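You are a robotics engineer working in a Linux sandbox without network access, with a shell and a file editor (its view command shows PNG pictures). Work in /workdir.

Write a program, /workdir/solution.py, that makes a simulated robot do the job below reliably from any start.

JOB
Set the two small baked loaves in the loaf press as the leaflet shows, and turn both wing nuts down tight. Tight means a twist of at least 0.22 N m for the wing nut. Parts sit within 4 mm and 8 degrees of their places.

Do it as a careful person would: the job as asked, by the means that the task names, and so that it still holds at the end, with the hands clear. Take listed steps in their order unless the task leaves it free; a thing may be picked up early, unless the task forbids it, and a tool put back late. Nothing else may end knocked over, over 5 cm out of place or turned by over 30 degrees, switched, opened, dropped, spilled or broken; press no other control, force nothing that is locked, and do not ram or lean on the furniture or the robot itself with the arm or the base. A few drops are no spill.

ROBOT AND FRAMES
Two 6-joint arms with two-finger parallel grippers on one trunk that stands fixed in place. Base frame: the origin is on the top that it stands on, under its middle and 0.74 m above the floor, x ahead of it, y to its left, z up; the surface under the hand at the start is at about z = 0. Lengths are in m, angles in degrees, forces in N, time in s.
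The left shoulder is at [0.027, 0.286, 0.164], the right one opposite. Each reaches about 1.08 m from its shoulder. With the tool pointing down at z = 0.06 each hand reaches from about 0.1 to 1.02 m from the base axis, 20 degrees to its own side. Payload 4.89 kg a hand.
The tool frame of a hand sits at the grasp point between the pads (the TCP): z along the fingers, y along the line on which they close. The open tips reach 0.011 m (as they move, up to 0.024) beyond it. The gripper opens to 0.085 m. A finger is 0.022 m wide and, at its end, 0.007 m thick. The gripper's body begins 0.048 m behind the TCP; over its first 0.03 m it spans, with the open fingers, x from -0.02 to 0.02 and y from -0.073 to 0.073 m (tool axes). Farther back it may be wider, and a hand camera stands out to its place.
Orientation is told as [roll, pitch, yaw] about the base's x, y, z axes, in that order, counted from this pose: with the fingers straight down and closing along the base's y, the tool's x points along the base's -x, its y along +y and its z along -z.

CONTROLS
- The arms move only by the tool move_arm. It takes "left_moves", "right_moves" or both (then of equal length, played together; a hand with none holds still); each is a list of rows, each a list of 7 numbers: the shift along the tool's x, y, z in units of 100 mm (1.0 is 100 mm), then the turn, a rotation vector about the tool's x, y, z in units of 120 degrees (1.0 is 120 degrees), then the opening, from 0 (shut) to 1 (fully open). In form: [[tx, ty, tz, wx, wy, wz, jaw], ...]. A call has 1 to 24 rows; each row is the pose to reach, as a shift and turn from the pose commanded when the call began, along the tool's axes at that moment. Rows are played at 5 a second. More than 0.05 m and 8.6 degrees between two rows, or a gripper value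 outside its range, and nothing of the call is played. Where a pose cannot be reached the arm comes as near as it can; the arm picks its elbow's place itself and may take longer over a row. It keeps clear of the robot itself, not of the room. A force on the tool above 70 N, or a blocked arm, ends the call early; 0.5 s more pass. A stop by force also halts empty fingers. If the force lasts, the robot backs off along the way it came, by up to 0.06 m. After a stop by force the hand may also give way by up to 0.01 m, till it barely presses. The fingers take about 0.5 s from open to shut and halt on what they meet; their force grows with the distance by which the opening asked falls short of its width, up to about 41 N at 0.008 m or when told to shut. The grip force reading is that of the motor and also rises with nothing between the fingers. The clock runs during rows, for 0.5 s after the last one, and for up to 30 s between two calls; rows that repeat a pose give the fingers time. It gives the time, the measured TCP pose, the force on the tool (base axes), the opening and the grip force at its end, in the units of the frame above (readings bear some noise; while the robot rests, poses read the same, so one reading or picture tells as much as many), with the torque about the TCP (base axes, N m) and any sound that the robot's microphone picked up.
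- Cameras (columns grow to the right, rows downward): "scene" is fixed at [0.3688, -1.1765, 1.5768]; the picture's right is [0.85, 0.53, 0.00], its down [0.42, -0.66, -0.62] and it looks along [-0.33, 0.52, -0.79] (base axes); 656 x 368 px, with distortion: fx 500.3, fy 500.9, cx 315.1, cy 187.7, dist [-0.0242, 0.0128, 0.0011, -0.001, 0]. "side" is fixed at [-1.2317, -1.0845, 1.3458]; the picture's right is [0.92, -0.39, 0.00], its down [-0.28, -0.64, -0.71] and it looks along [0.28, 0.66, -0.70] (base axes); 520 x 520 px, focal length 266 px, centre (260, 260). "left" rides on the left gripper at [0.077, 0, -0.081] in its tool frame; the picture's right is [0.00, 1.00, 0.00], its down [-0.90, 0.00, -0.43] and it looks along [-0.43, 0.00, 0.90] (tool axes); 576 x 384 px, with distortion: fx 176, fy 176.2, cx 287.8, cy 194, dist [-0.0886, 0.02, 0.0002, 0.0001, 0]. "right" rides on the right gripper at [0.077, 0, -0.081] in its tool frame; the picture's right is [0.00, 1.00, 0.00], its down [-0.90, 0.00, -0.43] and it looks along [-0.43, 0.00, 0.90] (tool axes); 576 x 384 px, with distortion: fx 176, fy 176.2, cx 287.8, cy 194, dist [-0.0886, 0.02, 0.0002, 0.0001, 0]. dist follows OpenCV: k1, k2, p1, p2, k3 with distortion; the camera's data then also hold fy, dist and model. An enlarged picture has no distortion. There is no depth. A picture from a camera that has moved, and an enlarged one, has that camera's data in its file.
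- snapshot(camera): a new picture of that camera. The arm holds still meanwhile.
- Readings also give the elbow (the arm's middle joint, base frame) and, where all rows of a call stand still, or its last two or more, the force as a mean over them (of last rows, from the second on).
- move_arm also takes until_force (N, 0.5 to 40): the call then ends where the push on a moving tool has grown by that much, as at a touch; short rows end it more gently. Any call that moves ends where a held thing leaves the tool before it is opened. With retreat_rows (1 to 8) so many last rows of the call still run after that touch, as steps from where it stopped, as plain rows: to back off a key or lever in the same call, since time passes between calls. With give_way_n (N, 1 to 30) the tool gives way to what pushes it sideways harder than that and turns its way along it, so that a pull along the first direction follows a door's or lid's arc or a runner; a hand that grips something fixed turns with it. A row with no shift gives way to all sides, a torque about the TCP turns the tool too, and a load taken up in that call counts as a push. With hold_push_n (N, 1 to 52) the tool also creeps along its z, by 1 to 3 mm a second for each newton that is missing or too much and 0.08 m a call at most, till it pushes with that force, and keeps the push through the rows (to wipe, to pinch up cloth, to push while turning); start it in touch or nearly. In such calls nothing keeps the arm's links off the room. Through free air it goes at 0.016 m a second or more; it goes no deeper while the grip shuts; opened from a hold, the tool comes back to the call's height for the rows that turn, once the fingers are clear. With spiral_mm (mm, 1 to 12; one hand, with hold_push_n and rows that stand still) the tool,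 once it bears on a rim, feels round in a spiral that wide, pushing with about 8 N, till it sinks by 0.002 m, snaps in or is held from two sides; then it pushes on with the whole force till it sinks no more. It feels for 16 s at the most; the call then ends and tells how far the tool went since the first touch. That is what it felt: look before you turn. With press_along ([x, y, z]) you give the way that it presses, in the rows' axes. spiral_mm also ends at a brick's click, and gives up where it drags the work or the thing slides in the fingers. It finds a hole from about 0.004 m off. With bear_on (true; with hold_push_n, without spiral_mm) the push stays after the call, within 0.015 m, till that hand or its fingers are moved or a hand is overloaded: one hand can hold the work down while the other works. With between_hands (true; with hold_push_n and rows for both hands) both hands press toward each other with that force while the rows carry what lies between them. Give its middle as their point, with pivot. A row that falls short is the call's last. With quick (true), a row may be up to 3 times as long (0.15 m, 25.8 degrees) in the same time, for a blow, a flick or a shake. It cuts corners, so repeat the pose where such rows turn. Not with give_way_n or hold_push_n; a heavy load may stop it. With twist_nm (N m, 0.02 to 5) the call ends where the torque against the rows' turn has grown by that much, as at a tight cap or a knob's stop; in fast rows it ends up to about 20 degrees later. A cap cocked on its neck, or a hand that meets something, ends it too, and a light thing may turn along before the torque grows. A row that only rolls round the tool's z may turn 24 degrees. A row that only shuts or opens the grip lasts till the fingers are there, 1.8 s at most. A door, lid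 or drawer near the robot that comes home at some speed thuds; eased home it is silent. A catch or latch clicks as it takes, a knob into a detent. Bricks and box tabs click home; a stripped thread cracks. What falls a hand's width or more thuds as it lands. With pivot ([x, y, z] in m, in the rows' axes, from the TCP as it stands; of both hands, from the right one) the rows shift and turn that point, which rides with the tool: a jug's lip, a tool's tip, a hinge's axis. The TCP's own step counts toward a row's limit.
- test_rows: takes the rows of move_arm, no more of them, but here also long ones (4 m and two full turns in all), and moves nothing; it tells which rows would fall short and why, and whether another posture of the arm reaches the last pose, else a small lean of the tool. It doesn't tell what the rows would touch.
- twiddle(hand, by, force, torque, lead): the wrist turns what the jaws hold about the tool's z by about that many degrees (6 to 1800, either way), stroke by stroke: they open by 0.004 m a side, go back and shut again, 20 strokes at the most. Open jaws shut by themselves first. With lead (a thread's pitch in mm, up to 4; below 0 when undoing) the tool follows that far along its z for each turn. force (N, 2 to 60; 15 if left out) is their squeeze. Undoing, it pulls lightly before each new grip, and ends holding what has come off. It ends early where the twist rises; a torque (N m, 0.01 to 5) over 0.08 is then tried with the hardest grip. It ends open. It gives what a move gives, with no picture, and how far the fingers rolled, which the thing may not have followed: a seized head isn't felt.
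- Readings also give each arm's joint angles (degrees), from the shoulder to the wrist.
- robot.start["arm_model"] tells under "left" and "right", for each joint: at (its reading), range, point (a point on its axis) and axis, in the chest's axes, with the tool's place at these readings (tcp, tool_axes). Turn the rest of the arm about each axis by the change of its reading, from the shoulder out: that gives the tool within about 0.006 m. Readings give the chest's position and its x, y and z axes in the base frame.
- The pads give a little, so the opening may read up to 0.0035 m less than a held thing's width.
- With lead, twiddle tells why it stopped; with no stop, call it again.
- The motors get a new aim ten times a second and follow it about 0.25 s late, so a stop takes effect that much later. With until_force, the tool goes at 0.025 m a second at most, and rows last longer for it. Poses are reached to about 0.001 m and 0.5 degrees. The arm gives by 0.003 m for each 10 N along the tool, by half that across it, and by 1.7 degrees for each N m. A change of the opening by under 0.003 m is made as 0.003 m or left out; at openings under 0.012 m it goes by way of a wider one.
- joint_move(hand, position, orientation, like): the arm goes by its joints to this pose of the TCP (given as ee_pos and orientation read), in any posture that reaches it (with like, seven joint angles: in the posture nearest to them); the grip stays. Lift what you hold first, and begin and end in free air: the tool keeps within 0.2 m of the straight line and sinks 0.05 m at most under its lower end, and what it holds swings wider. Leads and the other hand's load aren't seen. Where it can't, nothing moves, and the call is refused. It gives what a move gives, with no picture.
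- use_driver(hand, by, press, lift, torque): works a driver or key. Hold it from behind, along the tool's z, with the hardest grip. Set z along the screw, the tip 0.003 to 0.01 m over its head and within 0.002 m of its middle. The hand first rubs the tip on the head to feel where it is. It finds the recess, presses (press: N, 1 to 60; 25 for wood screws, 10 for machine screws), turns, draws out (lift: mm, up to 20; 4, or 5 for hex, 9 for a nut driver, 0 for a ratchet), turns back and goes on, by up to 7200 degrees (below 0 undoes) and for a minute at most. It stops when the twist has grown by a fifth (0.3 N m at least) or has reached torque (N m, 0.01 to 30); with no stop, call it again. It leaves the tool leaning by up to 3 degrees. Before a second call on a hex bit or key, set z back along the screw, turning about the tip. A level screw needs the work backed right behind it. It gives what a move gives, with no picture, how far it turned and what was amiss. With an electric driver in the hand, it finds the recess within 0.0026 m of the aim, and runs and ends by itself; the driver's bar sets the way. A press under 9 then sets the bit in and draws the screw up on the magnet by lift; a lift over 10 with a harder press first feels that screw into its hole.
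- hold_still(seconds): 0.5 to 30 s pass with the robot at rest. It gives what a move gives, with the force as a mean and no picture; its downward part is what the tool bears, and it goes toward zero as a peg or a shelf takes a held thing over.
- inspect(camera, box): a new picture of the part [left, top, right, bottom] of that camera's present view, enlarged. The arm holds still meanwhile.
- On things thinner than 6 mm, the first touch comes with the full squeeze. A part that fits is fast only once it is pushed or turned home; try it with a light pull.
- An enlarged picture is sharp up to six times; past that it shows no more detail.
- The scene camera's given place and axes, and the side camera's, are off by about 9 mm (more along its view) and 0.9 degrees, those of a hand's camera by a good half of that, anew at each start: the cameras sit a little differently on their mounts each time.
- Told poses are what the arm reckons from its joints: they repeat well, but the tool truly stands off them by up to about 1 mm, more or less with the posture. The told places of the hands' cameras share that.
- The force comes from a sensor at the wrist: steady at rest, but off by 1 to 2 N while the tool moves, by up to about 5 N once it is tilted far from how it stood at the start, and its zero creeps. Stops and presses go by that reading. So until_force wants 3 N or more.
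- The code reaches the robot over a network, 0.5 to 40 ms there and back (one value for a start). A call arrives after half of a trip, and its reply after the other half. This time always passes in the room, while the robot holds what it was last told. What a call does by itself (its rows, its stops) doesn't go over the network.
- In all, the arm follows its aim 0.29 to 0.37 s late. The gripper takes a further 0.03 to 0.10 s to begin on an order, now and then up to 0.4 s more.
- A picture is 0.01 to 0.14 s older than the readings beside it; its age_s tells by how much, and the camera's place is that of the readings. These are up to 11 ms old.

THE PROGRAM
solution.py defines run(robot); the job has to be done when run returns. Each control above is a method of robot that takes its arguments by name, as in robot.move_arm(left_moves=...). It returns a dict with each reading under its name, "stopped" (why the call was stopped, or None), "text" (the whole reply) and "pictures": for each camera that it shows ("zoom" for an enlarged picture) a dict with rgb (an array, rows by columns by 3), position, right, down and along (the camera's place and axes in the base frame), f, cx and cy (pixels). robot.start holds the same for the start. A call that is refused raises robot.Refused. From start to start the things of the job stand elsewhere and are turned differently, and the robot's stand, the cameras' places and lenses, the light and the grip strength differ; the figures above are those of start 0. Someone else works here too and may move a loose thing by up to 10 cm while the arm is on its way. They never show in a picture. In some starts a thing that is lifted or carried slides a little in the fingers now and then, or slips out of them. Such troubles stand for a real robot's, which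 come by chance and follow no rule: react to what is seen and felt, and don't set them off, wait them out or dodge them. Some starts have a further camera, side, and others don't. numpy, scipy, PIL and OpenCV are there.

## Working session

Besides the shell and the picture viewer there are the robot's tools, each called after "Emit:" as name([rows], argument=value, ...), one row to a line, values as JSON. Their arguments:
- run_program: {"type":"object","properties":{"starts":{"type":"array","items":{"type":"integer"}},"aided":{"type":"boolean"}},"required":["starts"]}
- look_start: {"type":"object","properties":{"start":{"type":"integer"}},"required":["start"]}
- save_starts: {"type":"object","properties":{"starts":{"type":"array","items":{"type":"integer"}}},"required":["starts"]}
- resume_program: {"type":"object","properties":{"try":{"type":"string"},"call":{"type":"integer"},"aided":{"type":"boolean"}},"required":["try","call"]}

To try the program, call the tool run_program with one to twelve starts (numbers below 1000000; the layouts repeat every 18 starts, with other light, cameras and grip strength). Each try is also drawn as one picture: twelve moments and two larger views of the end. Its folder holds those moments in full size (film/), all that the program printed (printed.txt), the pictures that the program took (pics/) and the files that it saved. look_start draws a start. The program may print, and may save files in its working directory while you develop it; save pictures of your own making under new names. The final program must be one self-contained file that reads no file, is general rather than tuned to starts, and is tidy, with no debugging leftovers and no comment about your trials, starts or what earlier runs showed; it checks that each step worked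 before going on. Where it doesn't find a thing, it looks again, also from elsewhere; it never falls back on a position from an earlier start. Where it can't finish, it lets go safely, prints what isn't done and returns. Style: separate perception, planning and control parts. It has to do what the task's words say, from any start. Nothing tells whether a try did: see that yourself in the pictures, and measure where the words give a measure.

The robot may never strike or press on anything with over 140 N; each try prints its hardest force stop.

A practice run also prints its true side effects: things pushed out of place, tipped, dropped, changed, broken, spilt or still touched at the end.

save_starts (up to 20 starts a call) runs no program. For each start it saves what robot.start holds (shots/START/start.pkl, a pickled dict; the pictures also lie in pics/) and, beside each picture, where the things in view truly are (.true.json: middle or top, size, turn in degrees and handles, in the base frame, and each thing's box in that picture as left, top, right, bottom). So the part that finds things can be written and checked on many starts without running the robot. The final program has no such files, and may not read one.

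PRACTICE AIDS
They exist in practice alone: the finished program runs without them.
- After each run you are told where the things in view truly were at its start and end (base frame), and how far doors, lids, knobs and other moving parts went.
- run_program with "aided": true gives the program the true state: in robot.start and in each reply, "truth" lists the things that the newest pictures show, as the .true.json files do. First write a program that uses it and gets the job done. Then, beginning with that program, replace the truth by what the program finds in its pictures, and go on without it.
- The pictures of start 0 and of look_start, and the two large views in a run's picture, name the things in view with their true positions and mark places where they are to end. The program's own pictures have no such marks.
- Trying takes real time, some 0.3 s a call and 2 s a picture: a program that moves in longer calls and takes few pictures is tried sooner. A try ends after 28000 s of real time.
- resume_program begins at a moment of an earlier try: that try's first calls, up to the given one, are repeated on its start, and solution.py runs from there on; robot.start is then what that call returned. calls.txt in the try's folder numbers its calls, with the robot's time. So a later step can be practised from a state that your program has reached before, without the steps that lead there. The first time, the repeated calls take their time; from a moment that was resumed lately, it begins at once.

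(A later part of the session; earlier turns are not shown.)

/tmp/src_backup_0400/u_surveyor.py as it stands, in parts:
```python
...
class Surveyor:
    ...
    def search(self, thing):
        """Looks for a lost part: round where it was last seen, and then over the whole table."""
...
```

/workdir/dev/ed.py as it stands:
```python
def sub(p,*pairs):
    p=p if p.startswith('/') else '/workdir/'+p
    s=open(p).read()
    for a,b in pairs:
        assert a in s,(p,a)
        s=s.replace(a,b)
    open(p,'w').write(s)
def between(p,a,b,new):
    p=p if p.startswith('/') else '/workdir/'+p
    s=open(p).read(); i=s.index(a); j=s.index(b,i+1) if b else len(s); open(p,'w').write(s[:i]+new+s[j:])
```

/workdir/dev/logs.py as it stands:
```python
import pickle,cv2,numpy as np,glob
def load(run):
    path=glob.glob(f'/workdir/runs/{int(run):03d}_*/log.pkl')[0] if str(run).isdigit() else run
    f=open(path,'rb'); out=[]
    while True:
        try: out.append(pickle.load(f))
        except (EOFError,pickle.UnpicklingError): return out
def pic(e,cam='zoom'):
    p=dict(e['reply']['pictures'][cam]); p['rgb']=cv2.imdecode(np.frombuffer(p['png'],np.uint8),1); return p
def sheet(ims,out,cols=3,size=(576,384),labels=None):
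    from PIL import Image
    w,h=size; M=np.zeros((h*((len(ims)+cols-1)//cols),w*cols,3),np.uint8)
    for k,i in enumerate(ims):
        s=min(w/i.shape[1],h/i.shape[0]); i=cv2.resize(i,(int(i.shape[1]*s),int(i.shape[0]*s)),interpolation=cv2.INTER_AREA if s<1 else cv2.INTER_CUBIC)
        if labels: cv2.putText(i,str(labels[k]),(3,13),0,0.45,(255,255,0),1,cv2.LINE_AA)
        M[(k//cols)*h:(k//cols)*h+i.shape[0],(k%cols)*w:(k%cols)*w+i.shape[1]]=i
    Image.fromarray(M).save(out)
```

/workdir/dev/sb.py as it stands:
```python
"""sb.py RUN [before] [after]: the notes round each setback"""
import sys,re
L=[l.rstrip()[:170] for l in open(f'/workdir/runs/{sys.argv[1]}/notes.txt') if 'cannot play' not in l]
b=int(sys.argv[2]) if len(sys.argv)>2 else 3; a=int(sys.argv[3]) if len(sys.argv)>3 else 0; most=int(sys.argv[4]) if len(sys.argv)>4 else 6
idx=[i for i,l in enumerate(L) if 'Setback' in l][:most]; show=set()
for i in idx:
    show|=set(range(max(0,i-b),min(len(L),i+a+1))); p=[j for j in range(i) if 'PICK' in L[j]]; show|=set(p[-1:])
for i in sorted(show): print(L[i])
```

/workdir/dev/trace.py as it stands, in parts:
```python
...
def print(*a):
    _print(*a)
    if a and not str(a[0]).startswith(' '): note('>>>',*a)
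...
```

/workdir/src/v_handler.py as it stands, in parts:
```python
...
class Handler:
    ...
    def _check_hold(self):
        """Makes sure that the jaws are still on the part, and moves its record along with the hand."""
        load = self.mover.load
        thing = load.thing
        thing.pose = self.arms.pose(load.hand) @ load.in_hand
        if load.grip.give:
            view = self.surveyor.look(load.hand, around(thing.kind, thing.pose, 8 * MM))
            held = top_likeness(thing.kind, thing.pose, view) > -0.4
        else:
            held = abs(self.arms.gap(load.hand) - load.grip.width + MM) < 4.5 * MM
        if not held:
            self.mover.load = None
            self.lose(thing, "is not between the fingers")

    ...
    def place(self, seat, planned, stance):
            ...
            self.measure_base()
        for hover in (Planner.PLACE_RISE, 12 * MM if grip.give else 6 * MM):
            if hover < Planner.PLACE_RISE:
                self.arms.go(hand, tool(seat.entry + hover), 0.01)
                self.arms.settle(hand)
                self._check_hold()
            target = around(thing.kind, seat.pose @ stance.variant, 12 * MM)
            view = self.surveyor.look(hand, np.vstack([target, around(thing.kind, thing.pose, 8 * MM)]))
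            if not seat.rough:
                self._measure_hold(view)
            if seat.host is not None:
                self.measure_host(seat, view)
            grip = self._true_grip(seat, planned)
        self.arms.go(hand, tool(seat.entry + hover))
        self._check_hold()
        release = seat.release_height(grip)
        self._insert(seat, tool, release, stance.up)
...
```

View /tmp/s.png

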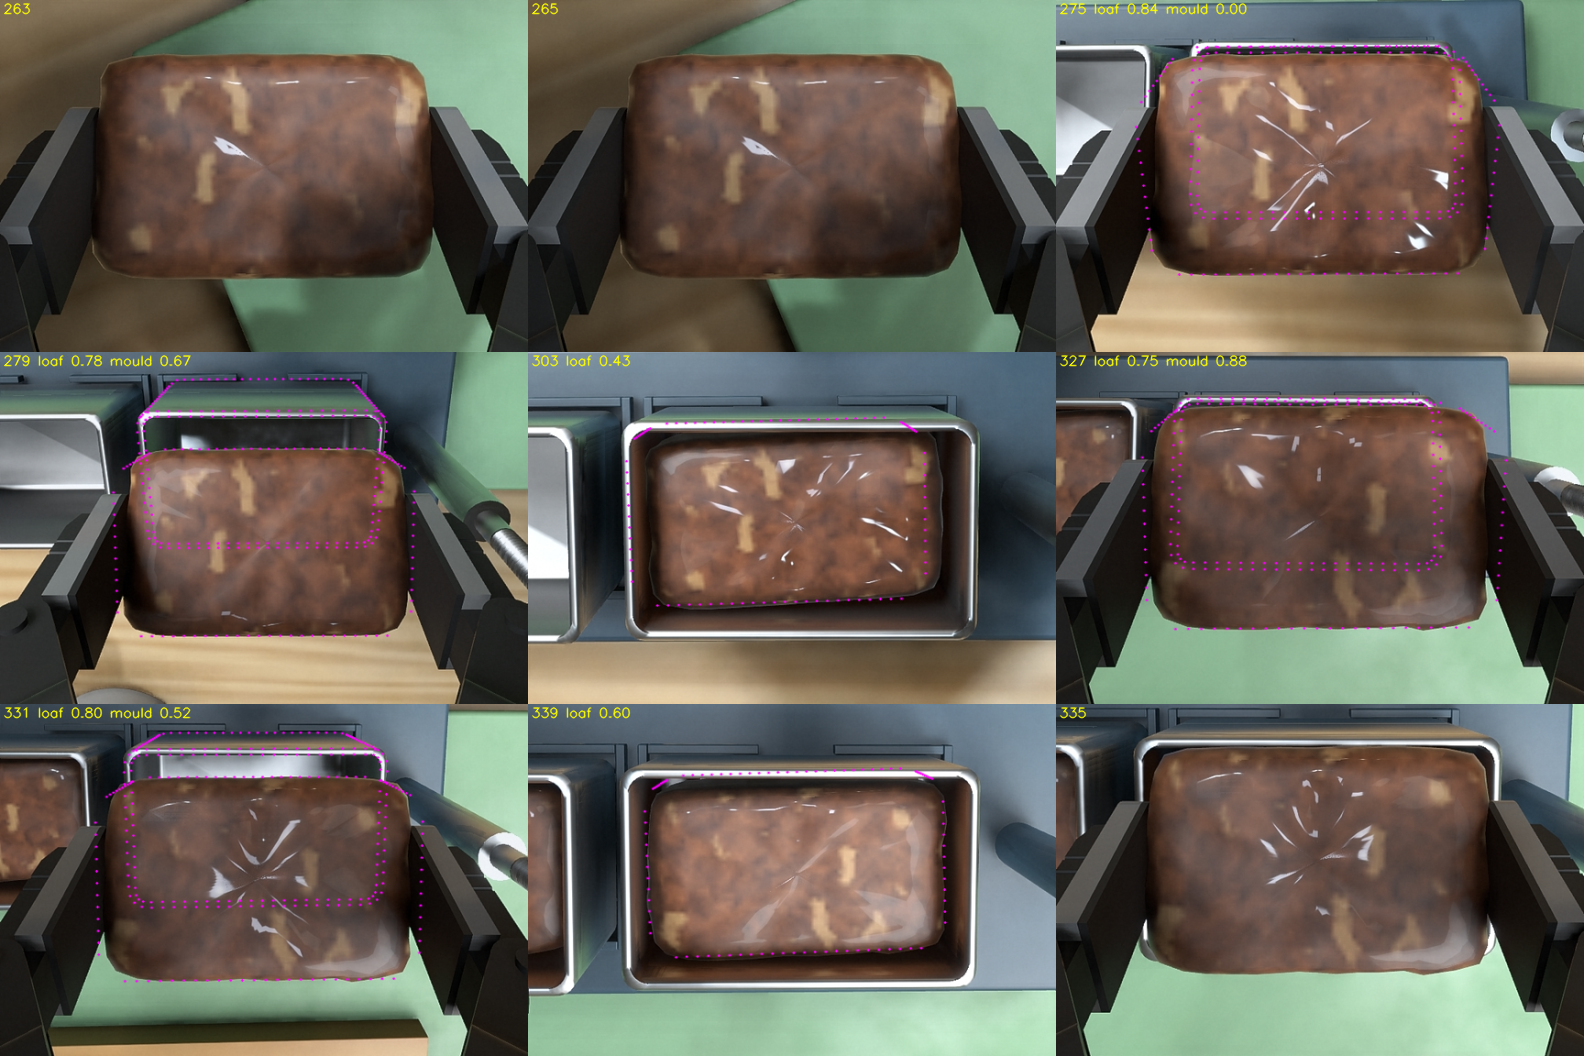

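```bash
cd /workdir && python3 - <<'E'
exec(open('dev/ed.py').read())
sub('src/v_handler.py',('if not seat.rough:','if not seat.rough and not grip.give:'),('view) > -0.4','view) > 0.35'))
E
awk '/PICK loaf/{c++} c>=2' runs/027_start57/notes.txt | grep -v "likeness\|call" | head -24 | cut -c1-210; echo; sed -n 1,22p runs/027_start59/notes.txt | cut -c1-210; echo; python3 dev/sb.py 027_start62 5 3 3; grep "cannot" runs/027_start62/notes.txt | head -5
```

```text
  266 #222 PICK loaf right [ 198.  -183.8   28.3] cost 0.0+1.5+1.2 tilt 36/30 
  272 #226   fit refit loaf 0.67 seen1.00 d [ 0.5 -1.2 -0.5 -4.1 -1.5 -0.5] err[-0.   0.4 -1.3] yaw-1.0 tilt19.9/15
  276 #228   feel False left [ 1.4 -0.1 -0.9] dF [-0.7  0.5 -0.4]
  277 #230   fit refit loaf 0.80 seen1.00 d [-0.6 -0.7 -0.7 -1.8  1.7  0.2] err[-0.1  0.3 -1.9] yaw-0.4 tilt18.2/15
  277 #230   fit refit loaf 0.74 seen1.00 d [ 0.   0.1 -0.5 -0.4  0.3 -0.2] err[ 0.   0.5 -2.3] yaw-0.5 tilt17.9/15
  281 #235   held gap 74.8 N 1.5 F [ 1.5 -1.  -1.8]
  281 #236 >>> Setback: the right hand finds no free way.
  284 #239 UNLOAD
  284 #239 >>> Setback: there is no room to put a loaf down.
  293 #242 UNLOAD
  293 #242 >>> Setback: there is no room to put a loaf down.
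  300 #245 REFRESH
  300 #245 >>> Setback: the right hand finds no free way.
  303 #248 UNLOAD
  303 #248 >>> Setback: there is no room to put a loaf down.
  310 #250 UNLOAD
  310 #250 >>> Setback: there is no room to put a loaf down.
  316 #252 REFRESH
  316 #252 >>> Setback: the right hand finds no free way.
  316 #252 >>> Not done, because the right hand finds no free way: the loaves.
  317 #254 UNLOAD
  317 #254 >>> While clearing the hands: there is no room to put a loaf down.
  317 #254 >>> While clearing the hands: the right hand finds no free way.
  317 #254 END real 441

   76 #80 SURVEYED ['spacer'] [array([-9.1, -4.5,  0.5]), array([-3.9,  2.5, -9.2])]
  114 #85 PICK mould left [307.3 409.6  38.7] cost 0.0+0.0+0.1 tilt 1/0 
  119 #87     call 20 ask 71.5 gap 71.3 N 0.1 F [ 0.4 -0.2 -0.2]  
  120 #89   fit refit mould 0.64 seen1.00 d [ 0.3 -0.4 -0.1 -0.1  0.   0. ] err[ 0.6  0.2 -0.4] yaw0.3 tilt0.7/0
  121 #90     call 2 ask 71.5 gap 71.3 N 0.1 F [0.6 0.3 0.1]  
  124 #91     call 13 ask 71.5 gap 71.3 N 0.0 F [0.1 0.5 0.7]  
  124 #91   feel False left [ 0.3 -0.  -0.3] dF [-0.5  0.2  0.6]
  125 #93   fit refit mould 0.66 seen1.00 d [ 0.4  0.2  0.   0.1 -0.1  0.1] err[ 0.9  0.3 -0.4] yaw0.4 tilt0.7/0
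  125 #93   fit refit mould 0.64 seen1.00 d [-0.1 -0.1 -0.  -0.  -0.1 -0. ] err[ 0.7  0.2 -0.4] yaw0.4 tilt0.7/0
  126 #94     call 2 ask 71.5 gap 71.3 N 0.1 F [ 0.3  0.5 -0.1]  
  127 #95     call 1 ask 59.5 gap 59.0 N 0.1 F [0.5 0.5 0. ]  
  128 #96     call 1 ask 54.5 gap 58.0 N 18.3 F [-0.3 -0.2  0.8]  
  131 #98   held gap 58.0 N 43.1 F [ 0.6  0.2 -1.4]
  139 #106   fit measure_base base 0.73 seen0.29 d [ 0.6  0.3  0.1  0.1 -0.1  0.1] err[-0.6  0.3  0.4] yaw0.3 tilt0.1/0
  139 #107   fit _measure_hold mould 0.63 seen0.93 d [ 0.2  0.1 -0.5 -0.9 -0.1 -0.3] err[ 0.2  0.8 -0.1] yaw-0.3 tilt1.1/1
  139 #107   in hand d [ 0.1  0.2  0.5 -0.1 -0.9  0.3]
  139 #107   fit measure_host base 0.62 seen0.09 d [ 0.  -0.1 -0.  -0.  -0.  -0. ] err[-0.6  0.2  0.4] yaw0.2 tilt0.1/0
  142 #110   fit _measure_hold mould 0.60 seen0.93 d [-0.1  0.2  0.2  0.1  0.   0. ] err[ 0.3  0.1 -0.9] yaw0.2 tilt0.0/1
  142 #110   in hand d [ 0.2 -0.1 -0.2  0.   0.1 -0. ]
  142 #110   fit measure_host base 0.64 seen0.09 d [-0.  -0.2 -0.   0.   0.  -0. ] err[-0.6 -0.   0.4] yaw0.2 tilt0.1/0
  146 #112   feel True left [0.  0.2 2.1] dF [ 0.2 -0.2  1.6]
  147 #113     call 1 ask 66.5 gap 67.3 N 0.1 F [ 0.3  1.1 -0.1]  

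  134 #107   fit refit base 0.61 seen0.63 d [-0.  -0.1  1.   0.  -0.   0.1] err[0.9 0.4 1. ] yaw0.3 tilt0.1/0
  140 #109     call 20 ask 75.0 gap 76.0 N 0.1 F [0.4 0.3 0.3]
  141 #111 PICK mould left [483.2 228.   38.4] cost 0.0+0.3+0.2 tilt 0/0
  145 #113     call 16 ask 71.5 gap 71.3 N 0.1 F [-0.2 -0.4  0.1]
  146 #115   fit refit mould 0.00 seen0.00 d [0. 0. 0. 0. 0. 0.] err[ 0.2 -0.  -0.6] yaw-0.7 tilt0.2/0
  146 #115 >>> Setback: a mould is not where it was.
  149 #118 SEARCH mould [483.2 228.   38.4]
  157 #134   found [370.  190.2  38.8] err[-0.   0.2 -0.2] yaw0.0 tilt0.1/0
  157 #135 PICK mould left [370.  190.2  38.8] cost 0.0+0.1+0.2 tilt 0/0
  189 #163   feel True left [-0.1 -0.   1.1] dF [0.5 0.6 2.4]
  190 #164     call 1 ask 66.5 gap 67.3 N 0.1 F [-0.6 -0.2  0.5]
  192 #165     call 5 ask 66.5 gap 67.3 N 0.1 F [-0.7 -0.6 -0.2]
  193 #167   fit finds_seated mould 0.69 seen0.93 d [ 0.1  1.8  0.2  0.6 -0.2 -0.1] err[0.7 0.3 0.6] yaw0.3 tilt0.6/0
  193 #167   likeness 0.75
  193 #167 >>> Setback: no hand can take a mould where it lies.
  194 #168     call 1 ask 79.3 gap 79.2 N 0.0 F [-0.9 -1.   0.1]
  196 #169     call 3 ask 79.3 gap 79.2 N 0.2 F [-0.8 -0.4 -0.4]
  196 #170 >>> Setback: no hand can take a mould where it lies.
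  200 #173 REFRESH
  218 #195     call 10 ask 75.0 gap 76.0 N 0.0 F [-0.2 -0.1  0.9]
  222 #202     call 8 ask 75.0 gap 76.0 N 0.1 F [0.1 0.7 0.1]
```

```bash
cd /workdir && python3 dev/sb.py 027_start69 3 2 3; echo; python3 dev/sb.py 027_start63 4 3 6; cat src/m_kinematics.py
```

```text
  140 #111 PICK mould left [436.8 280.4  39.1] cost 0.0+0.3+0.1 tilt 0/0
  146 #113     call 21 ask 71.5 gap 72.0 N 0.0 F [ 0.3  0.7 -0.4]
  147 #115   fit refit mould 0.00 seen0.00 d [0. 0. 0. 0. 0. 0.] err[0.8 0.4 0.1] yaw0.3 tilt0.2/0
  147 #115 >>> Setback: a mould is not where it was.
  151 #118 SEARCH mould [436.8 280.4  39.1]
  161 #134   found [436.8 280.7  38.9] err[ 0.8  0.7 -0.1] yaw0.1 tilt0.4/0
  161 #135 PICK mould left [436.8 280.7  38.9] cost 0.0+0.4+0.1 tilt 0/0
  166 #137     call 7 ask 71.5 gap 72.0 N 0.0 F [ 1.3 -0.5  0. ]
  167 #139   fit refit mould 0.00 seen0.00 d [0. 0. 0. 0. 0. 0.] err[ 0.8  0.7 -0.1] yaw0.1 tilt0.4/0
  167 #139 >>> Setback: a mould is not where it was.
  170 #142 SEARCH mould [436.8 280.7  38.9]
  180 #158   found [437.  280.6  38.8] err[ 1.   0.6 -0.2] yaw0.2 tilt0.5/0
  180 #159 PICK mould left [437.  280.6  38.8] cost 0.0+0.5+0.3 tilt 15/15
  185 #161     call 8 ask 71.5 gap 72.0 N 0.1 F [ 0.6 -0.2  0.8]
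  186 #163   fit refit mould 0.00 seen0.00 d [0. 0. 0. 0. 0. 0.] err[ 1.   0.6 -0.2] yaw0.2 tilt0.5/0
  186 #163 >>> Setback: a mould is not where it was.
  190 #166 REFRESH
  217 #203   lost []

  113 #85 PICK mould left [466.8 357.8  38.6] cost 0.0+0.0+0.1 tilt 1/0
  126 #94     call 2 ask 71.5 gap 71.1 N 0.0 F [ 0.  -0.1  0.2]
  127 #95     call 1 ask 59.5 gap 59.2 N 0.1 F [0.1 0.2 0.1]
  128 #96     call 1 ask 54.5 gap 58.1 N 17.3 F [ 0.  -0.4  0.3]
  131 #98   held gap 58.1 N 35.1 F [-0.2  0.4 -1.9]
  135 #101 >>> Setback: a mould is not between the fingers.
  137 #103 SEARCH mould [433.2 255.  200.3]
  147 #119   found [339.4 340.6  38.8] err[ 0.4  0.6 -0.2] yaw0.1 tilt0.6/0
  147 #120 PICK mould left [339.6 340.5  38.4] cost 0.0+0.3+0.1 tilt 0/0
  152 #122     call 8 ask 71.5 gap 71.7 N 0.0 F [-0.6  0.3 -0.4]
  153 #124   fit refit mould 0.00 seen0.00 d [-0.1  0.4  0.   0.  -0.  -0.5] err[ 0.6  0.9 -0.6] yaw-0.2 tilt0.5/0
  153 #124 >>> Setback: a mould is not where it was.
  156 #127 SEARCH mould [339.6 340.5  38.4]
  166 #143   found [339.4 340.1  38.6] err[ 0.4  0.1 -0.4] yaw-0.3 tilt0.7/0
  166 #144 PICK mould left [339.4 340.1  38.6] cost 0.0+0.3+0.1 tilt 1/0
  171 #146     call 7 ask 71.5 gap 71.7 N 0.0 F [0.  0.6 0.4]
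  172 #148   fit refit mould 0.00 seen0.00 d [ 0.1  0.5  0.  -0.   0.1  0.2] err[ 0.5  0.6 -0.3] yaw-0.1 tilt0.7/0
  172 #148 >>> Setback: a mould is not where it was.
  175 #151 REFRESH
  202 #188   lost []
  202 #189 PICK mould left [339.5 340.4  38.6] cost 0.0+0.0+0.1 tilt 0/0
  232 #193   fit refit mould 0.57 seen1.00 d [ 0.6 -0.2 -0.2 -0.2  0.2 -0.1] err[ 1.2  0.3 -0.6] yaw0.1 tilt0.2/0
  234 #194     call 2 ask 71.5 gap 71.7 N 0.1 F [-0.4  0.2  0. ]
  236 #195     call 13 ask 71.5 gap 71.7 N 0.3 F [-0.8  0.8  0.9] row's line, as far along as the tool got
  236 #195   feel True left [ 0.3 -0.3 15.4] dF [-0.4  0.6  0.9]
  236 #195 >>> Setback: the fingers met something on the way to a mould.
  240 #199 PICK mould left [340.2 340.3  38.4] cost 0.0+0.1+0.2 tilt 15/15
  242 #201     call 4 ask 71.5 gap 71.7 N 0.0 F [ 0.1  0.8 -0.9]
  243 #203   fit refit mould 0.05 seen1.00 d [ 3.5  1.3 -0.  -0.   0.  -1.9] err[-45.3  45.6  -0.6] yaw-3.8 tilt0.2/0
  243 #203 >>> Setback: a mould is not where it was.
  246 #206 SEARCH mould [340.2 340.3  38.4]
  257 #222   found [389.2 296.9  38.3] err[ 0.2  0.9 -0.7] yaw0.5 tilt0.5/0
  257 #223 PICK mould left [389.2 296.9  38.3] cost 0.0+0.0+0.1 tilt 1/0
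  291 #253     call 1 ask 66.5 gap 67.2 N 0.0 F [ 0.2  0.4 -0.2]
  292 #254     call 5 ask 66.5 gap 67.2 N 0.1 F [ 0.4  0.6 -0.5]
  293 #256   fit finds_seated mould 0.71 seen0.93 d [ 0.4  1.5  0.3 -0.   0.1  0. ] err[0.4 0.8 0.5] yaw0.1 tilt0.0/0
  293 #256   likeness 0.64
  293 #256 >>> Setback: no hand can take a mould where it lies.
  295 #257     call 1 ask 79.2 gap 79.1 N 0.1 F [ 0.2  0.4 -0.3]
  296 #258     call 3 ask 79.2 gap 79.1 N 0.0 F [ 0.2  0.6 -0.4]
  297 #259 REFRESH


# ======================================================================================
# Planning: the arms' kinematics and the room that they take
# ======================================================================================

def spins(axis, radians):
    """Rotation matrices about one axis, for an array of angles."""
    K = np.cross(axis, np.eye(3)).T
    a = np.asarray(radians)[..., None, None]
    return np.eye(3) + np.sin(a) * K + (1 - np.cos(a)) * (K @ K)


def swing(axis, a, b):
    """The angles in radians about the axis that take directions a towards directions b."""
    return np.arctan2(np.cross(a, b) @ axis, (a * b).sum(-1) - (a @ axis) * (b @ axis))


def rotated(R, v):
    return (R @ np.asarray(v)[..., None])[..., 0]


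class Kinematics:
    """Closed-form model of a six-joint arm with its elbow up, from the axes that the robot tells."""
    WRIST_BENDS = (20, 160)
    JOINT_MARGIN = 3.0

    def __init__(self, model, chest):
        self.joints = [i for i, axis in enumerate(model["axis"]) if np.any(axis)]
        self.rest = np.array(model["at"])[self.joints]
        self.limits = np.array(model["range"])[self.joints] + [self.JOINT_MARGIN, -self.JOINT_MARGIN]
        self.limits[4] = self.WRIST_BENDS
        self.points = transform(chest, np.array(model["point"])[self.joints])
        self.axes = unit(np.array(model["axis"])[self.joints] @ chest[:3, :3].T)
        self.tool = chest @ pose(Rotation.from_matrix(np.array(model["tool_axes"]).T).as_matrix(), model["tcp"])
        self.wrist = self.points[4] + self.axes[4] * ((self.points[5] - self.points[4]) @ self.axes[4])
        self.link_of_ball, self.balls = self._link_balls()

    def _link_balls(self):
        foot, shoulder, elbow, hinge, knuckle = self.points[:5]
        inward = unit(knuckle - hinge)
        upper = elbow + inward * ((shoulder - elbow) @ inward)
        links = [(0, foot - 0.1 * EZ, foot + 0.02 * EZ, 0.06, 4),
                 (1, shoulder - 0.1 * inward, shoulder + 0.02 * inward, 0.06, 4), (1, shoulder, upper, 0.05, 12),
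                 (2, elbow + 0.02 * inward, elbow + 0.14 * inward, 0.055, 4), (2, elbow, hinge, 0.038, 13),
                 (3, hinge - 0.02 * inward, knuckle, 0.04, 5), (4, knuckle, self.wrist, 0.04, 4)]
        owners = np.concatenate([[link] * count for link, *_, count in links])
        return owners, np.vstack([string_of_balls(*link[1:]) for link in links])

    def motions(self, angles):
        """How each link has moved from its rest, for rows of joint angles: shape (rows, 6, 4, 4)."""
        turns = np.radians(np.atleast_2d(angles) - self.rest)
        chain = np.tile(np.eye(4), (len(turns), 6, 1, 1))
        for i in range(6):
            R = spins(self.axes[i], turns[:, i])
            chain[:, i, :3, :3], chain[:, i, :3, 3] = R, self.points[i] - R @ self.points[i]
            if i:
                chain[:, i] = chain[:, i - 1] @ chain[:, i]
        return chain

    def poses(self, angles):
        return self.motions(angles)[:, 5] @ self.tool

    def link_centres(self, angles):
        motions = self.motions(angles)[:, self.link_of_ball]
        return rotated(motions[..., :3, :3], self.balls[:, :3]) + motions[..., :3, 3]

    def solve(self, poses):
        """Joint angles for a stack of tool poses, and which of them the arm reaches."""
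        (foot, shoulder, elbow, hinge), (up, side, _, hinge_axis, bend_axis, roll_axis) = self.points[:4], self.axes
        motion = poses @ inverse(self.tool)
        R = motion[:, :3, :3]
        wrist = R @ self.wrist + motion[:, :3, 3] - foot
        height, offset = wrist @ up, (self.wrist - foot) @ side
        ahead = np.cross(side, up) * np.sign(np.cross(side, up) @ (self.wrist - foot))
        reach_squared = (wrist ** 2).sum(1) - height ** 2 - offset ** 2
        planar = np.sqrt(np.abs(reach_squared))[:, None] * ahead + offset * side + height[:, None] * up
        pan = swing(up, planar, wrist)
        R = spins(up, -pan) @ R
        pitch = swing(side, bend_axis, np.cross(side, R @ roll_axis) * np.sign(np.cross(side, roll_axis) @ bend_axis))
        R = spins(side, -pitch) @ R
        bend = swing(bend_axis, roll_axis, R @ roll_axis)
        roll = swing(roll_axis, bend_axis, spins(bend_axis, -bend) @ R @ bend_axis)
        span = foot + planar - spins(side, pitch) @ (self.wrist - hinge) - shoulder
        upper, fore, span = (v - (v @ side)[..., None] * side for v in (elbow - shoulder, hinge - elbow, span))
        cosine = ((span ** 2).sum(1) - upper @ upper - fore @ fore) / (2 * np.linalg.norm(upper) * np.linalg.norm(fore))
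        flex = np.arccos(np.clip(cosine, -1, 1)) - swing(side, upper, fore)
        lift = swing(side, upper + spins(side, flex) @ fore, span)
        turns = np.c_[pan, lift, flex, (pitch - lift - flex) * np.sign(hinge_axis @ side), bend, roll]
        middle = self.limits.mean(1)
        angles = (self.rest + np.degrees(turns) - middle + 180) % 360 - 180 + middle
        within = ((angles >= self.limits[:, 0]) & (angles <= self.limits[:, 1])).all(1)
        return angles, within & (reach_squared > 0.05 ** 2) & (np.abs(cosine) < 0.97)
```

```bash
cd /workdir && for f in runs/0*/notes.txt; do awk -v f=$f '/PICK/{c++; p=$1} /Setback.*(between the fingers|held rightly)/{print f, "pick",c,"at",p,":",$0}' $f; done | cut -c1-150; ls runs | tr '\n' ' '; grep -n "def add_screen" -A22 src/b_edges.py; grep -n "def silhouette" -A22 src/b_edges.py;  grep -n "def sees" -A16 src/b_edges.py
```

```text
runs/015_start36/notes.txt pick 5 at 286 :   299 #266 >>> Setback: a loaf is not between the fingers.
runs/015_start36/notes.txt pick 6 at 311 :   325 #297 >>> Setback: a loaf is not between the fingers.
runs/015_start36/notes.txt pick 7 at 337 :   352 #327 >>> Setback: a loaf is not between the fingers.
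runs/015_start36/notes.txt pick 9 at 432 :   444 #407 >>> Setback: a loaf is not between the fingers.
runs/015_start36/notes.txt pick 10 at 456 :   469 #437 >>> Setback: a loaf is not between the fingers.
runs/015_start36/notes.txt pick 11 at 529 :   545 #509 >>> Setback: a loaf is not between the fingers.
runs/015_start36/notes.txt pick 12 at 571 :   587 #548 >>> Setback: a loaf is not between the fingers.
runs/015_start38/notes.txt pick 13 at 565 :   581 #625 >>> Setback: a wing nut is not between the fingers.
runs/015_start38/notes.txt pick 16 at 746 :   760 #783 >>> Setback: a wing nut is not between the fingers.
runs/015_start38/notes.txt pick 17 at 790 :   816 #838 >>> Setback: a wing nut is not between the fingers.
runs/015_start39/notes.txt pick 15 at 588 :   649 #544 >>> Setback: a wing nut is not between the fingers.
runs/015_start39/notes.txt pick 17 at 803 :   816 #727 >>> Setback: a wing nut is not between the fingers.
runs/015_start42/notes.txt pick 13 at 553 :   569 #571 >>> Setback: a wing nut is not between the fingers.
runs/015_start43/notes.txt pick 6 at 307 :   322 #372 >>> Setback: a loaf is not between the fingers.
runs/017_start55/notes.txt pick 11 at 498 :   515 #450 >>> Setback: a bar is not between the fingers.
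runs/017_start56/notes.txt pick 13 at 631 :   693 #567 >>> Setback: a wing nut is not between the fingers.
runs/017_start56/notes.txt pick 15 at 741 :   786 #642 >>> Setback: a wing nut is not between the fingers.
runs/017_start62/notes.txt pick 1 at 77 :   126 #97 >>> Setback: a base is not between the fingers.
runs/017_start62/notes.txt pick 5 at 354 :   375 #321 >>> Setback: a loaf is not between the fingers.
runs/017_start62/notes.txt pick 6 at 387 :   406 #355 >>> Setback: a loaf is not between the fingers.
runs/017_start63/notes.txt pick 6 at 322 :   342 #284 >>> Setback: a plate is not between the fingers.
runs/017_start64/notes.txt pick 1 at 108 :   128 #100 >>> Setback: a mould is not between the fingers.
runs/017_start65/notes.txt pick 13 at 558 :   616 #505 >>> Setback: a wing nut is not between the fingers.
runs/017_start66/notes.txt pick 1 at 74 :   120 #94 >>> Setback: a base is not between the fingers.
runs/017_start66/notes.txt pick 3 at 174 :   193 #160 >>> Setback: a mould is not between the fingers.
runs/017_start66/notes.txt pick 7 at 302 :   326 #289 >>> Setback: a loaf is not between the fingers.
runs/017_start66/notes.txt pick 8 at 338 :   355 #322 >>> Setback: a loaf is not between the fingers.
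runs/017_start66/notes.txt pick 9 at 369 :   386 #356 >>> Setback: a loaf is not between the fingers.
runs/027_start63/notes.txt pick 1 at 113 :   135 #101 >>> Setback: a mould is not between the fingers.
runs/027_start66/notes.txt pick 1 at 74 :   122 #97 >>> Setback: a base is not between the fingers.
002_start10 003_start10 004_start7 005_start7 006_start7 007_start0 007_start3 007_start6 008_start18 008_start19 008_start20 008_start21 008_start22 008_start23 008_start24 008_start25 008_start26 008_start30 008_start31 008_start33 009_start0 009_start6 009_start7 010_start0 010_start1 010_start6 011_start0 011_start1 011_start6 012_start0 012_start1 012_start3 012_start6 013_start0 014_start0 015_start36 015_start38 015_start39 015_start40 015_start42 015_start43 016_start36 017_start54 017_start55 017_start56 017_start57 017_start60 017_start62 017_start63 017_start64 017_start65 017_start66 017_start67 017_start68 018_start62 018_start66 019_start62 019_start66 020_start36 020_start60 020_start65 020_start66 021_start60 021_start64 021_start65 021_start66 022_start60 022_start65 022_start66 022_start67 023_start36 023_start54 023_start55 023_start56 023_start57 023_start60 023_start62 023_start63 023_start64 023_start65 023_start66 023_start67 024_start54 024_start67 025_start54 025_start67 026_start54 026_start55 026_start60 026_start62 026_start66 027_start54 027_start56 027_start57 027_start58 027_start59 027_start62 027_start63 027_start66 027_start68 027_start69 027_start70 027_start71 163:    def add_screen(self, shape, T):
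164-        self.screens, self._open = self.screens + [(shape, T)], None
165-
166-    def remount(self, mount):
167-        self.camera, self._open = self.tool @ mount, None
168-
169-    def image_normals(self, points, tangents):
170-        pixels, depth = self.project(points)
171-        along = unit(self.project(points + tangents * 1e-4)[0] - pixels)
172-        return pixels, depth, np.stack([-along[..., 1], along[..., 0]], -1)
173-
174-
175-def stitched(views):
176-    """One view made of several enlargements that were taken from the same place."""
177-    f = np.mean([view.f for view in views])
178-    low = np.min([-view.centre * f / view.f for view in views], 0)
179-    high = np.max([(view.size - view.centre) * f / view.f for view in views], 0)
180-    size = tuple((high - low).astype(int).tolist())
181-    total, weight = np.zeros(size[::-1] + (3,), np.float32), np.zeros(size[::-1], np.float32)
182-    for view in views:
183-        warp = np.c_[np.eye(2) * f / view.f, -low - view.centre * f / view.f]
184-        inner = np.pad(np.ones(view.size[::-1] - 4, np.float32), 2)
185-        share = cv2.warpAffine(cv2.distanceTransform(inner.astype(np.uint8), cv2.DIST_C, 3), warp, size)
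147:    def silhouette(self, shape, T, corner=(0, 0), size=None):
148-        """The pixels that a shape covers, in the whole picture or in a window of it."""
149-        mask = np.zeros(tuple(self.size if size is None else size)[::-1], np.uint8)
150-        for piece in shape.pieces:
151-            pixels, depth = self.project(transform(T, piece))
152-            outline = cv2.convexHull(np.rint(8 * np.clip(pixels - corner, -1e4, 1e4)).astype(np.int32))
153-            if depth.max() > 0.01:
154-                cv2.fillConvexPoly(mask, outline, 1, shift=3)
155-        return mask
156-
157-    def open_pixels(self):
158-        """The pixels that no screen covers."""
159-        if self._open is None:
160-            self._open = self.filled & (sum(self.silhouette(shape, T) for shape, T in self.screens) == 0)
161-        return self._open
162-
163-    def add_screen(self, shape, T):
164-        self.screens, self._open = self.screens + [(shape, T)], None
165-
166-    def remount(self, mount):
167-        self.camera, self._open = self.tool @ mount, None
168-
169-    def image_normals(self, points, tangents):
115:    def sees(self, points):
116-        seen = self.covers(self.project(points)[0])
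117-        for shape, T in self.screens + self.blockers:
118-            back = inverse(T)
119-            seen[seen] = ~shape.hides(transform(back, self.eye), transform(back, points[seen]), 0.5 * MM)
120-        return seen
121-
122-    def blurred(self, blur):
123-        blur = 0.8 * 1.5 ** max(0, round(np.log(max(blur, 0.1) / 0.8) / np.log(1.5)))
124-        if blur not in self._blurred:
125-            self._blurred[blur] = cv2.GaussianBlur(self.rgb.astype(np.float32), (0, 0), blur) + 15
126-        return self._blurred[blur]
127-
128-    def hues(self):
129-        """Logarithms of red and blue over green, which shadows leave almost alone."""
130-        levels = np.log(cv2.GaussianBlur(self.rgb.astype(np.float32), (0, 0), 1.0) + 6)
131-        return levels[..., ::2] - levels[..., 1:2]
```

View /workdir/runs/027_start63/film.png

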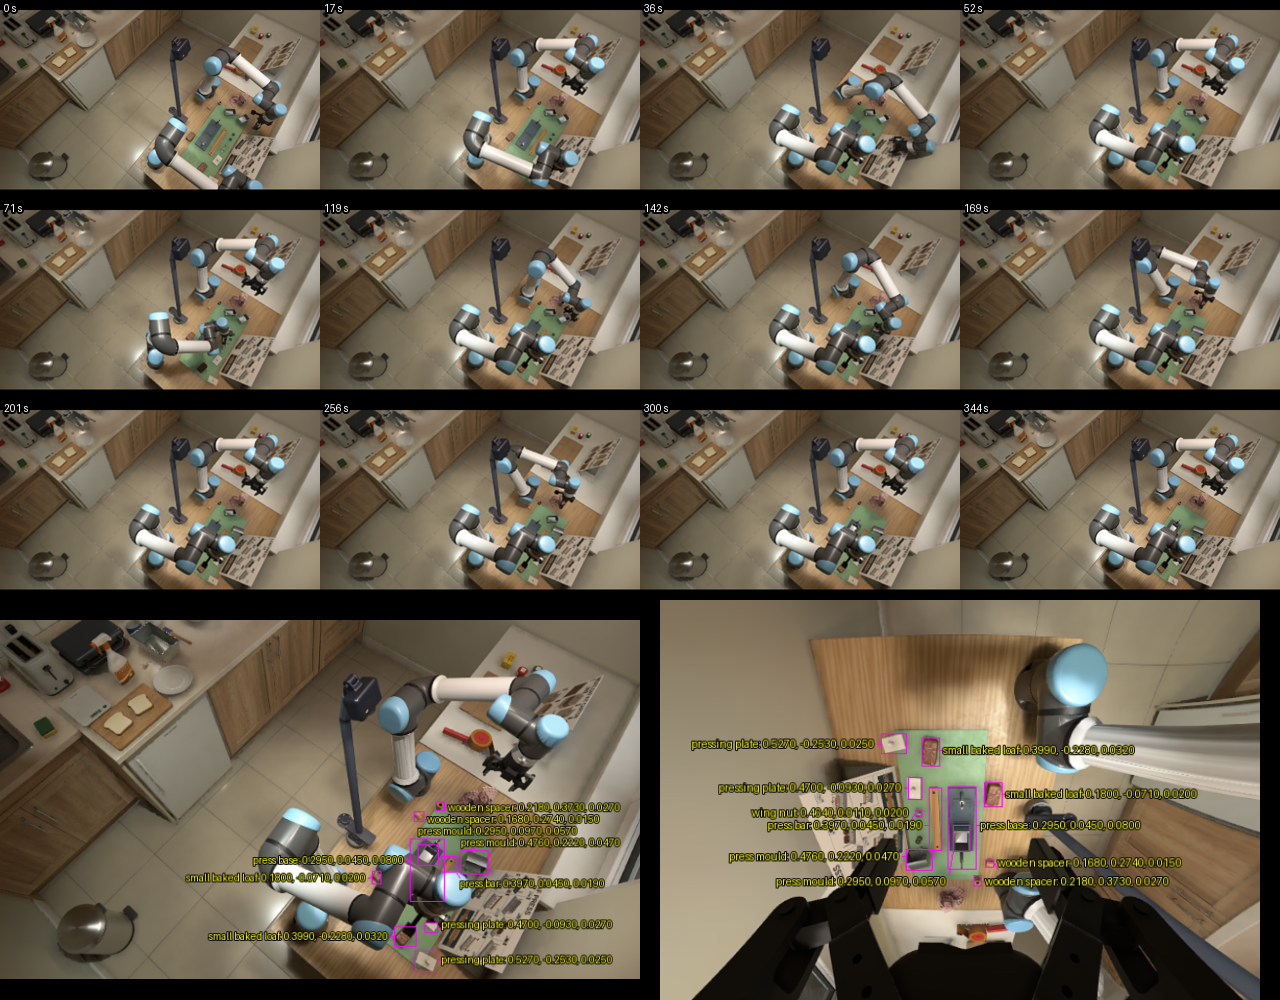

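```bash
cd /workdir && cat > /tmp/d1.py <<'E'
import sys,re; sys.path.insert(0,'/workdir/dev')
from logs import *
import numpy as np
np.set_printoptions(precision=0,suppress=True,linewidth=200)
for run in sys.argv[1:]:
    L=load(f'/workdir/runs/{run}/log.pkl'); N=open(f'/workdir/runs/{run}/notes.txt').read().split('\n')
    for i,l in enumerate(N):
        if 'not between the fingers' in l and 'loaf' not in l:
            n=int(re.search(r'#(\d+)',l)[1]); p=[x for x in N[:i] if 'PICK' in x][-1]; h='left' if ' left ' in p else 'right'
            print(run,p[:110])
            for e in L[n-5:n]:
                r=e['reply']
                if 't' in r: print('   ',e['n'],e['name'],len(e['kw'].get(h+'_moves',[])),round(r['t'],1),np.array(r[h+'_ee_pos'])*1e3,round(r[h+'_finger_gap']*1e3,1),(r['stopped'] or '')[:40],r.get('sound') or '', re.findall(r'[^\n]*(?:thud|sound)[^\n]*',r['text']))
            for x in N[i+1:i+8]:
                if 'found' in x or 'finds_seated' in x or 'PICK' in x: print('     ',x[:120])
E
python3 /tmp/d1.py 017_start55 017_start56 017_start62 017_start63 017_start64 017_start65 017_start66 027_start63 027_start66
```

```text
017_start55   498 #437 PICK bar left [396.8  44.6  19. ] cost 0.0+0.1+0.1 tilt 1/0 
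    445 move_arm 2 510.5 [396.  65.  39.] 45.6   []
    446 move_arm 1 511.5 [396.  65.  39.] 33.6   []
    447 move_arm 1 512.7 [396.  65.  39.] 31.9   []
    448 move_arm 1 513.8 [396.  65.  39.] 31.9   []
    449 move_arm 4 515.0 [396.  65.  59.] 0.0 stopped in row 4 (left hand): the held t  []
        527 #469   found [396.  46.  19.] err[-0.  0. -0.] yaw-0.0 tilt0.1/0
        534 #473 PICK bar right [396.  46.  19.] cost 0.0+0.2+0.2 tilt 0/0 
017_start56   631 #544 PICK wing nut left [415.4  81.4  20. ] cost 0.0+0.1+2.8 tilt 0/64 STAGE
    562 move_arm 3 688.6 [381.  95.  42.] 41.6   []
    563 hold_still 0 689.6 [381.  95.  42.] 41.6   []
    565 move_arm 2 690.9 [381.  95.  42.] 41.6   []
    566 move_arm 5 692.9 [381.  95.  36.] 10.9 stopped in row 5 (left hand): the force   []
        706 #586   found [378.3  83.3  22.5] err[-0.7  0.3 -0.5] yaw-0.2 tilt0.1/0
        706 #587 PICK wing nut left [378.3  83.3  22.5] cost 0.0+0.1+0.0 tilt 0/0 
017_start56   741 #618 PICK wing nut left [346.  -92.2  20.4] cost 0.0+0.3+2.9 tilt 0/64 STAGE
    637 move_arm 3 782.3 [ 361. -145.   43.] 41.6   []
    638 hold_still 0 783.3 [ 361. -145.   43.] 41.6   []
    640 move_arm 2 784.6 [ 361. -145.   43.] 41.6   []
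    641 move_arm 5 786.4 [ 361. -145.   37.] 9.9 stopped in row 5 (left hand): the force   []
        807 #665   found [ 360.5 -155.5   22.3] err[ 0.5 -0.5 -0.7] yaw0.5 tilt0.1/0
        807 #666 PICK wing nut right [ 360.5 -155.5   22.3] cost 0.0+0.1+0.2 tilt 0/0 
017_start62    77 #81 PICK base right [187.7 -57.3  78.2] cost 0.0+0.2+0.1 tilt 6/0 STAGE
    92 move_arm 1 121.3 [191. -57.  47.] 65.9   []
    93 move_arm 4 122.7 [191. -58.  66.] 65.9   []
    95 move_arm 5 124.7 [251. -55.  72.] 0.0 stopped in row 5 (right hand): the held   []
    96 hold_still 0 125.7 [250. -56.  72.] 0.0   []
        138 #116   found [245.  -55.7  81.1] err[1.  0.3 1.1] yaw-0.1 tilt0.2/0
        146 #120 PICK mould left [483.2 228.   38.3] cost 0.0+0.0+0.2 tilt 0/0 
017_start63   322 #268 PICK plate right [ 526.8 -252.8   25.5] cost 0.0+0.2+0.3 tilt 14/0 
    279 move_arm 1 337.5 [ 533. -253.   48.] 16.1   []
    280 move_arm 3 338.8 [ 533. -253.   68.] 16.1   []
    282 move_arm 18 340.5 [ 527. -221.  141.] 0.0 stopped in row 6 (right hand): the held   []
    283 hold_still 0 341.5 [ 527. -221.  141.] 0.0   []
        354 #303   found [ 536.8 -249.4    1.4] err[ -3.2  -0.4 -21.6] yaw-0.4 tilt168.8/11
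        386 #345 PICK plate right [ 541.  -249.    22.8] cost 0.0+0.1+0.3 tilt 11/0 
017_start64   108 #84 PICK mould left [506.  372.9  39.2] cost 0.0+0.0+0.1 tilt 0/0 
    95 move_arm 1 123.3 [504. 372.  65.] 58.1   []
    96 move_arm 4 124.8 [504. 372.  85.] 58.1   []
    98 move_arm 23 126.5 [505. 372. 211.] 0.0 stopped in row 5 (left hand): the held t  []
    99 hold_still 0 127.5 [505. 372. 211.] 0.0   []
        138 #118   found [366.3 316.1  38.9] err[ 0.3  0.1 -0.1] yaw0.3 tilt0.4/0
        138 #119 PICK mould left [366.8 316.2  38.8] cost 0.0+0.4+0.1 tilt 0/0 
017_start65   558 #483 PICK wing nut left [358.3 285.8  20.9] cost 0.0+0.0+2.6 tilt 0/64 STAGE
    500 move_arm 3 612.3 [358. 322.  43.] 41.6   []
    501 hold_still 0 613.4 [358. 322.  43.] 41.6   []
    503 move_arm 2 614.5 [358. 322.  43.] 41.6   []
    504 move_arm 5 616.2 [358. 321.  35.] 3.6 stopped in row 5 (left hand): the held t  []
        630 #524   found [374.4 336.3  22.4] err[ 0.4  0.3 -0.6] yaw-0.0 tilt0.0/0
        630 #525 PICK wing nut left [374.4 336.3  22.4] cost 0.0+0.0+0.0 tilt 0/0 
017_start66    74 #81 PICK base right [192.1 -24.1  78.4] cost 0.0+0.2+0.2 tilt 8/0 STAGE
    89 move_arm 2 115.6 [195. -23.  47.] 80.0   []
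    90 move_arm 1 116.6 [195. -23.  47.] 68.1   []
    91 move_arm 1 117.7 [196. -23.  48.] 66.0   []
    92 move_arm 1 119.1 [196. -23.  48.] 66.0   []
    93 move_arm 4 120.2 [196. -23.  63.] 0.0 stopped in row 4 (right hand): the held   []
        132 #113   found [193.2 -23.9  78.1] err[0.2 0.1 0.1] yaw-0.2 tilt8.4/9
        132 #114 PICK base right [193.2 -23.9  78.1] cost 0.0+0.2+0.2 tilt 8/0 STAGE
017_start66   174 #144 PICK mould left [495.8 353.8  38.9] cost 0.0+0.0+0.2 tilt 1/0 
    155 move_arm 1 189.0 [495. 353.  64.] 58.0   []
    156 move_arm 4 190.5 [496. 354.  84.] 58.0   []
    158 move_arm 16 192.2 [495. 353. 226.] 14.5 stopped in row 7 (left hand): the held t  ['heard: thud']
    159 hold_still 0 193.2 [496. 354. 226.] 0.0   []
        206 #178   found [362.7 272.7  38.7] err[ 0.7  0.7 -0.3] yaw-0.5 tilt0.3/0
        206 #179 PICK mould left [362.7 272.7  38.7] cost 0.0+0.4+0.2 tilt 0/0 
027_start63   113 #85 PICK mould left [466.8 357.8  38.6] cost 0.0+0.0+0.1 tilt 1/0 
    96 move_arm 1 129.3 [467. 358.  64.] 58.1   []
    97 move_arm 4 130.7 [467. 358.  84.] 58.1   []
    99 move_arm 16 134.1 [433. 255. 226.] 0.0 stopped in row 14 (left hand): the held   ['heard: thud']
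    100 hold_still 0 135.1 [433. 255. 226.] 0.0   []
        147 #119   found [339.4 340.6  38.8] err[ 0.4  0.6 -0.2] yaw0.1 tilt0.6/0
        147 #120 PICK mould left [339.6 340.5  38.4] cost 0.0+0.3+0.1 tilt 0/0 
027_start66    74 #81 PICK base right [192.1 -23.9  78. ] cost 0.0+0.2+0.2 tilt 8/0 STAGE
    92 move_arm 1 118.0 [196. -23.  46.] 66.0   []
    93 move_arm 3 119.8 [196. -23.  67.] 66.0   []
    95 move_arm 5 121.1 [250. -24.  72.] 11.3 stopped in row 5 (right hand): the held   []
    96 hold_still 0 122.2 [250. -24.  72.] 0.0   []
        134 #116   found [229.8 -24.2  81. ] err[-0.2 -0.2  1. ] yaw0.2 tilt0.1/0
        134 #117 PICK base right [229.8 -24.2  81. ] cost 0.0+0.2+0.2 tilt 0/0 STAGE
```

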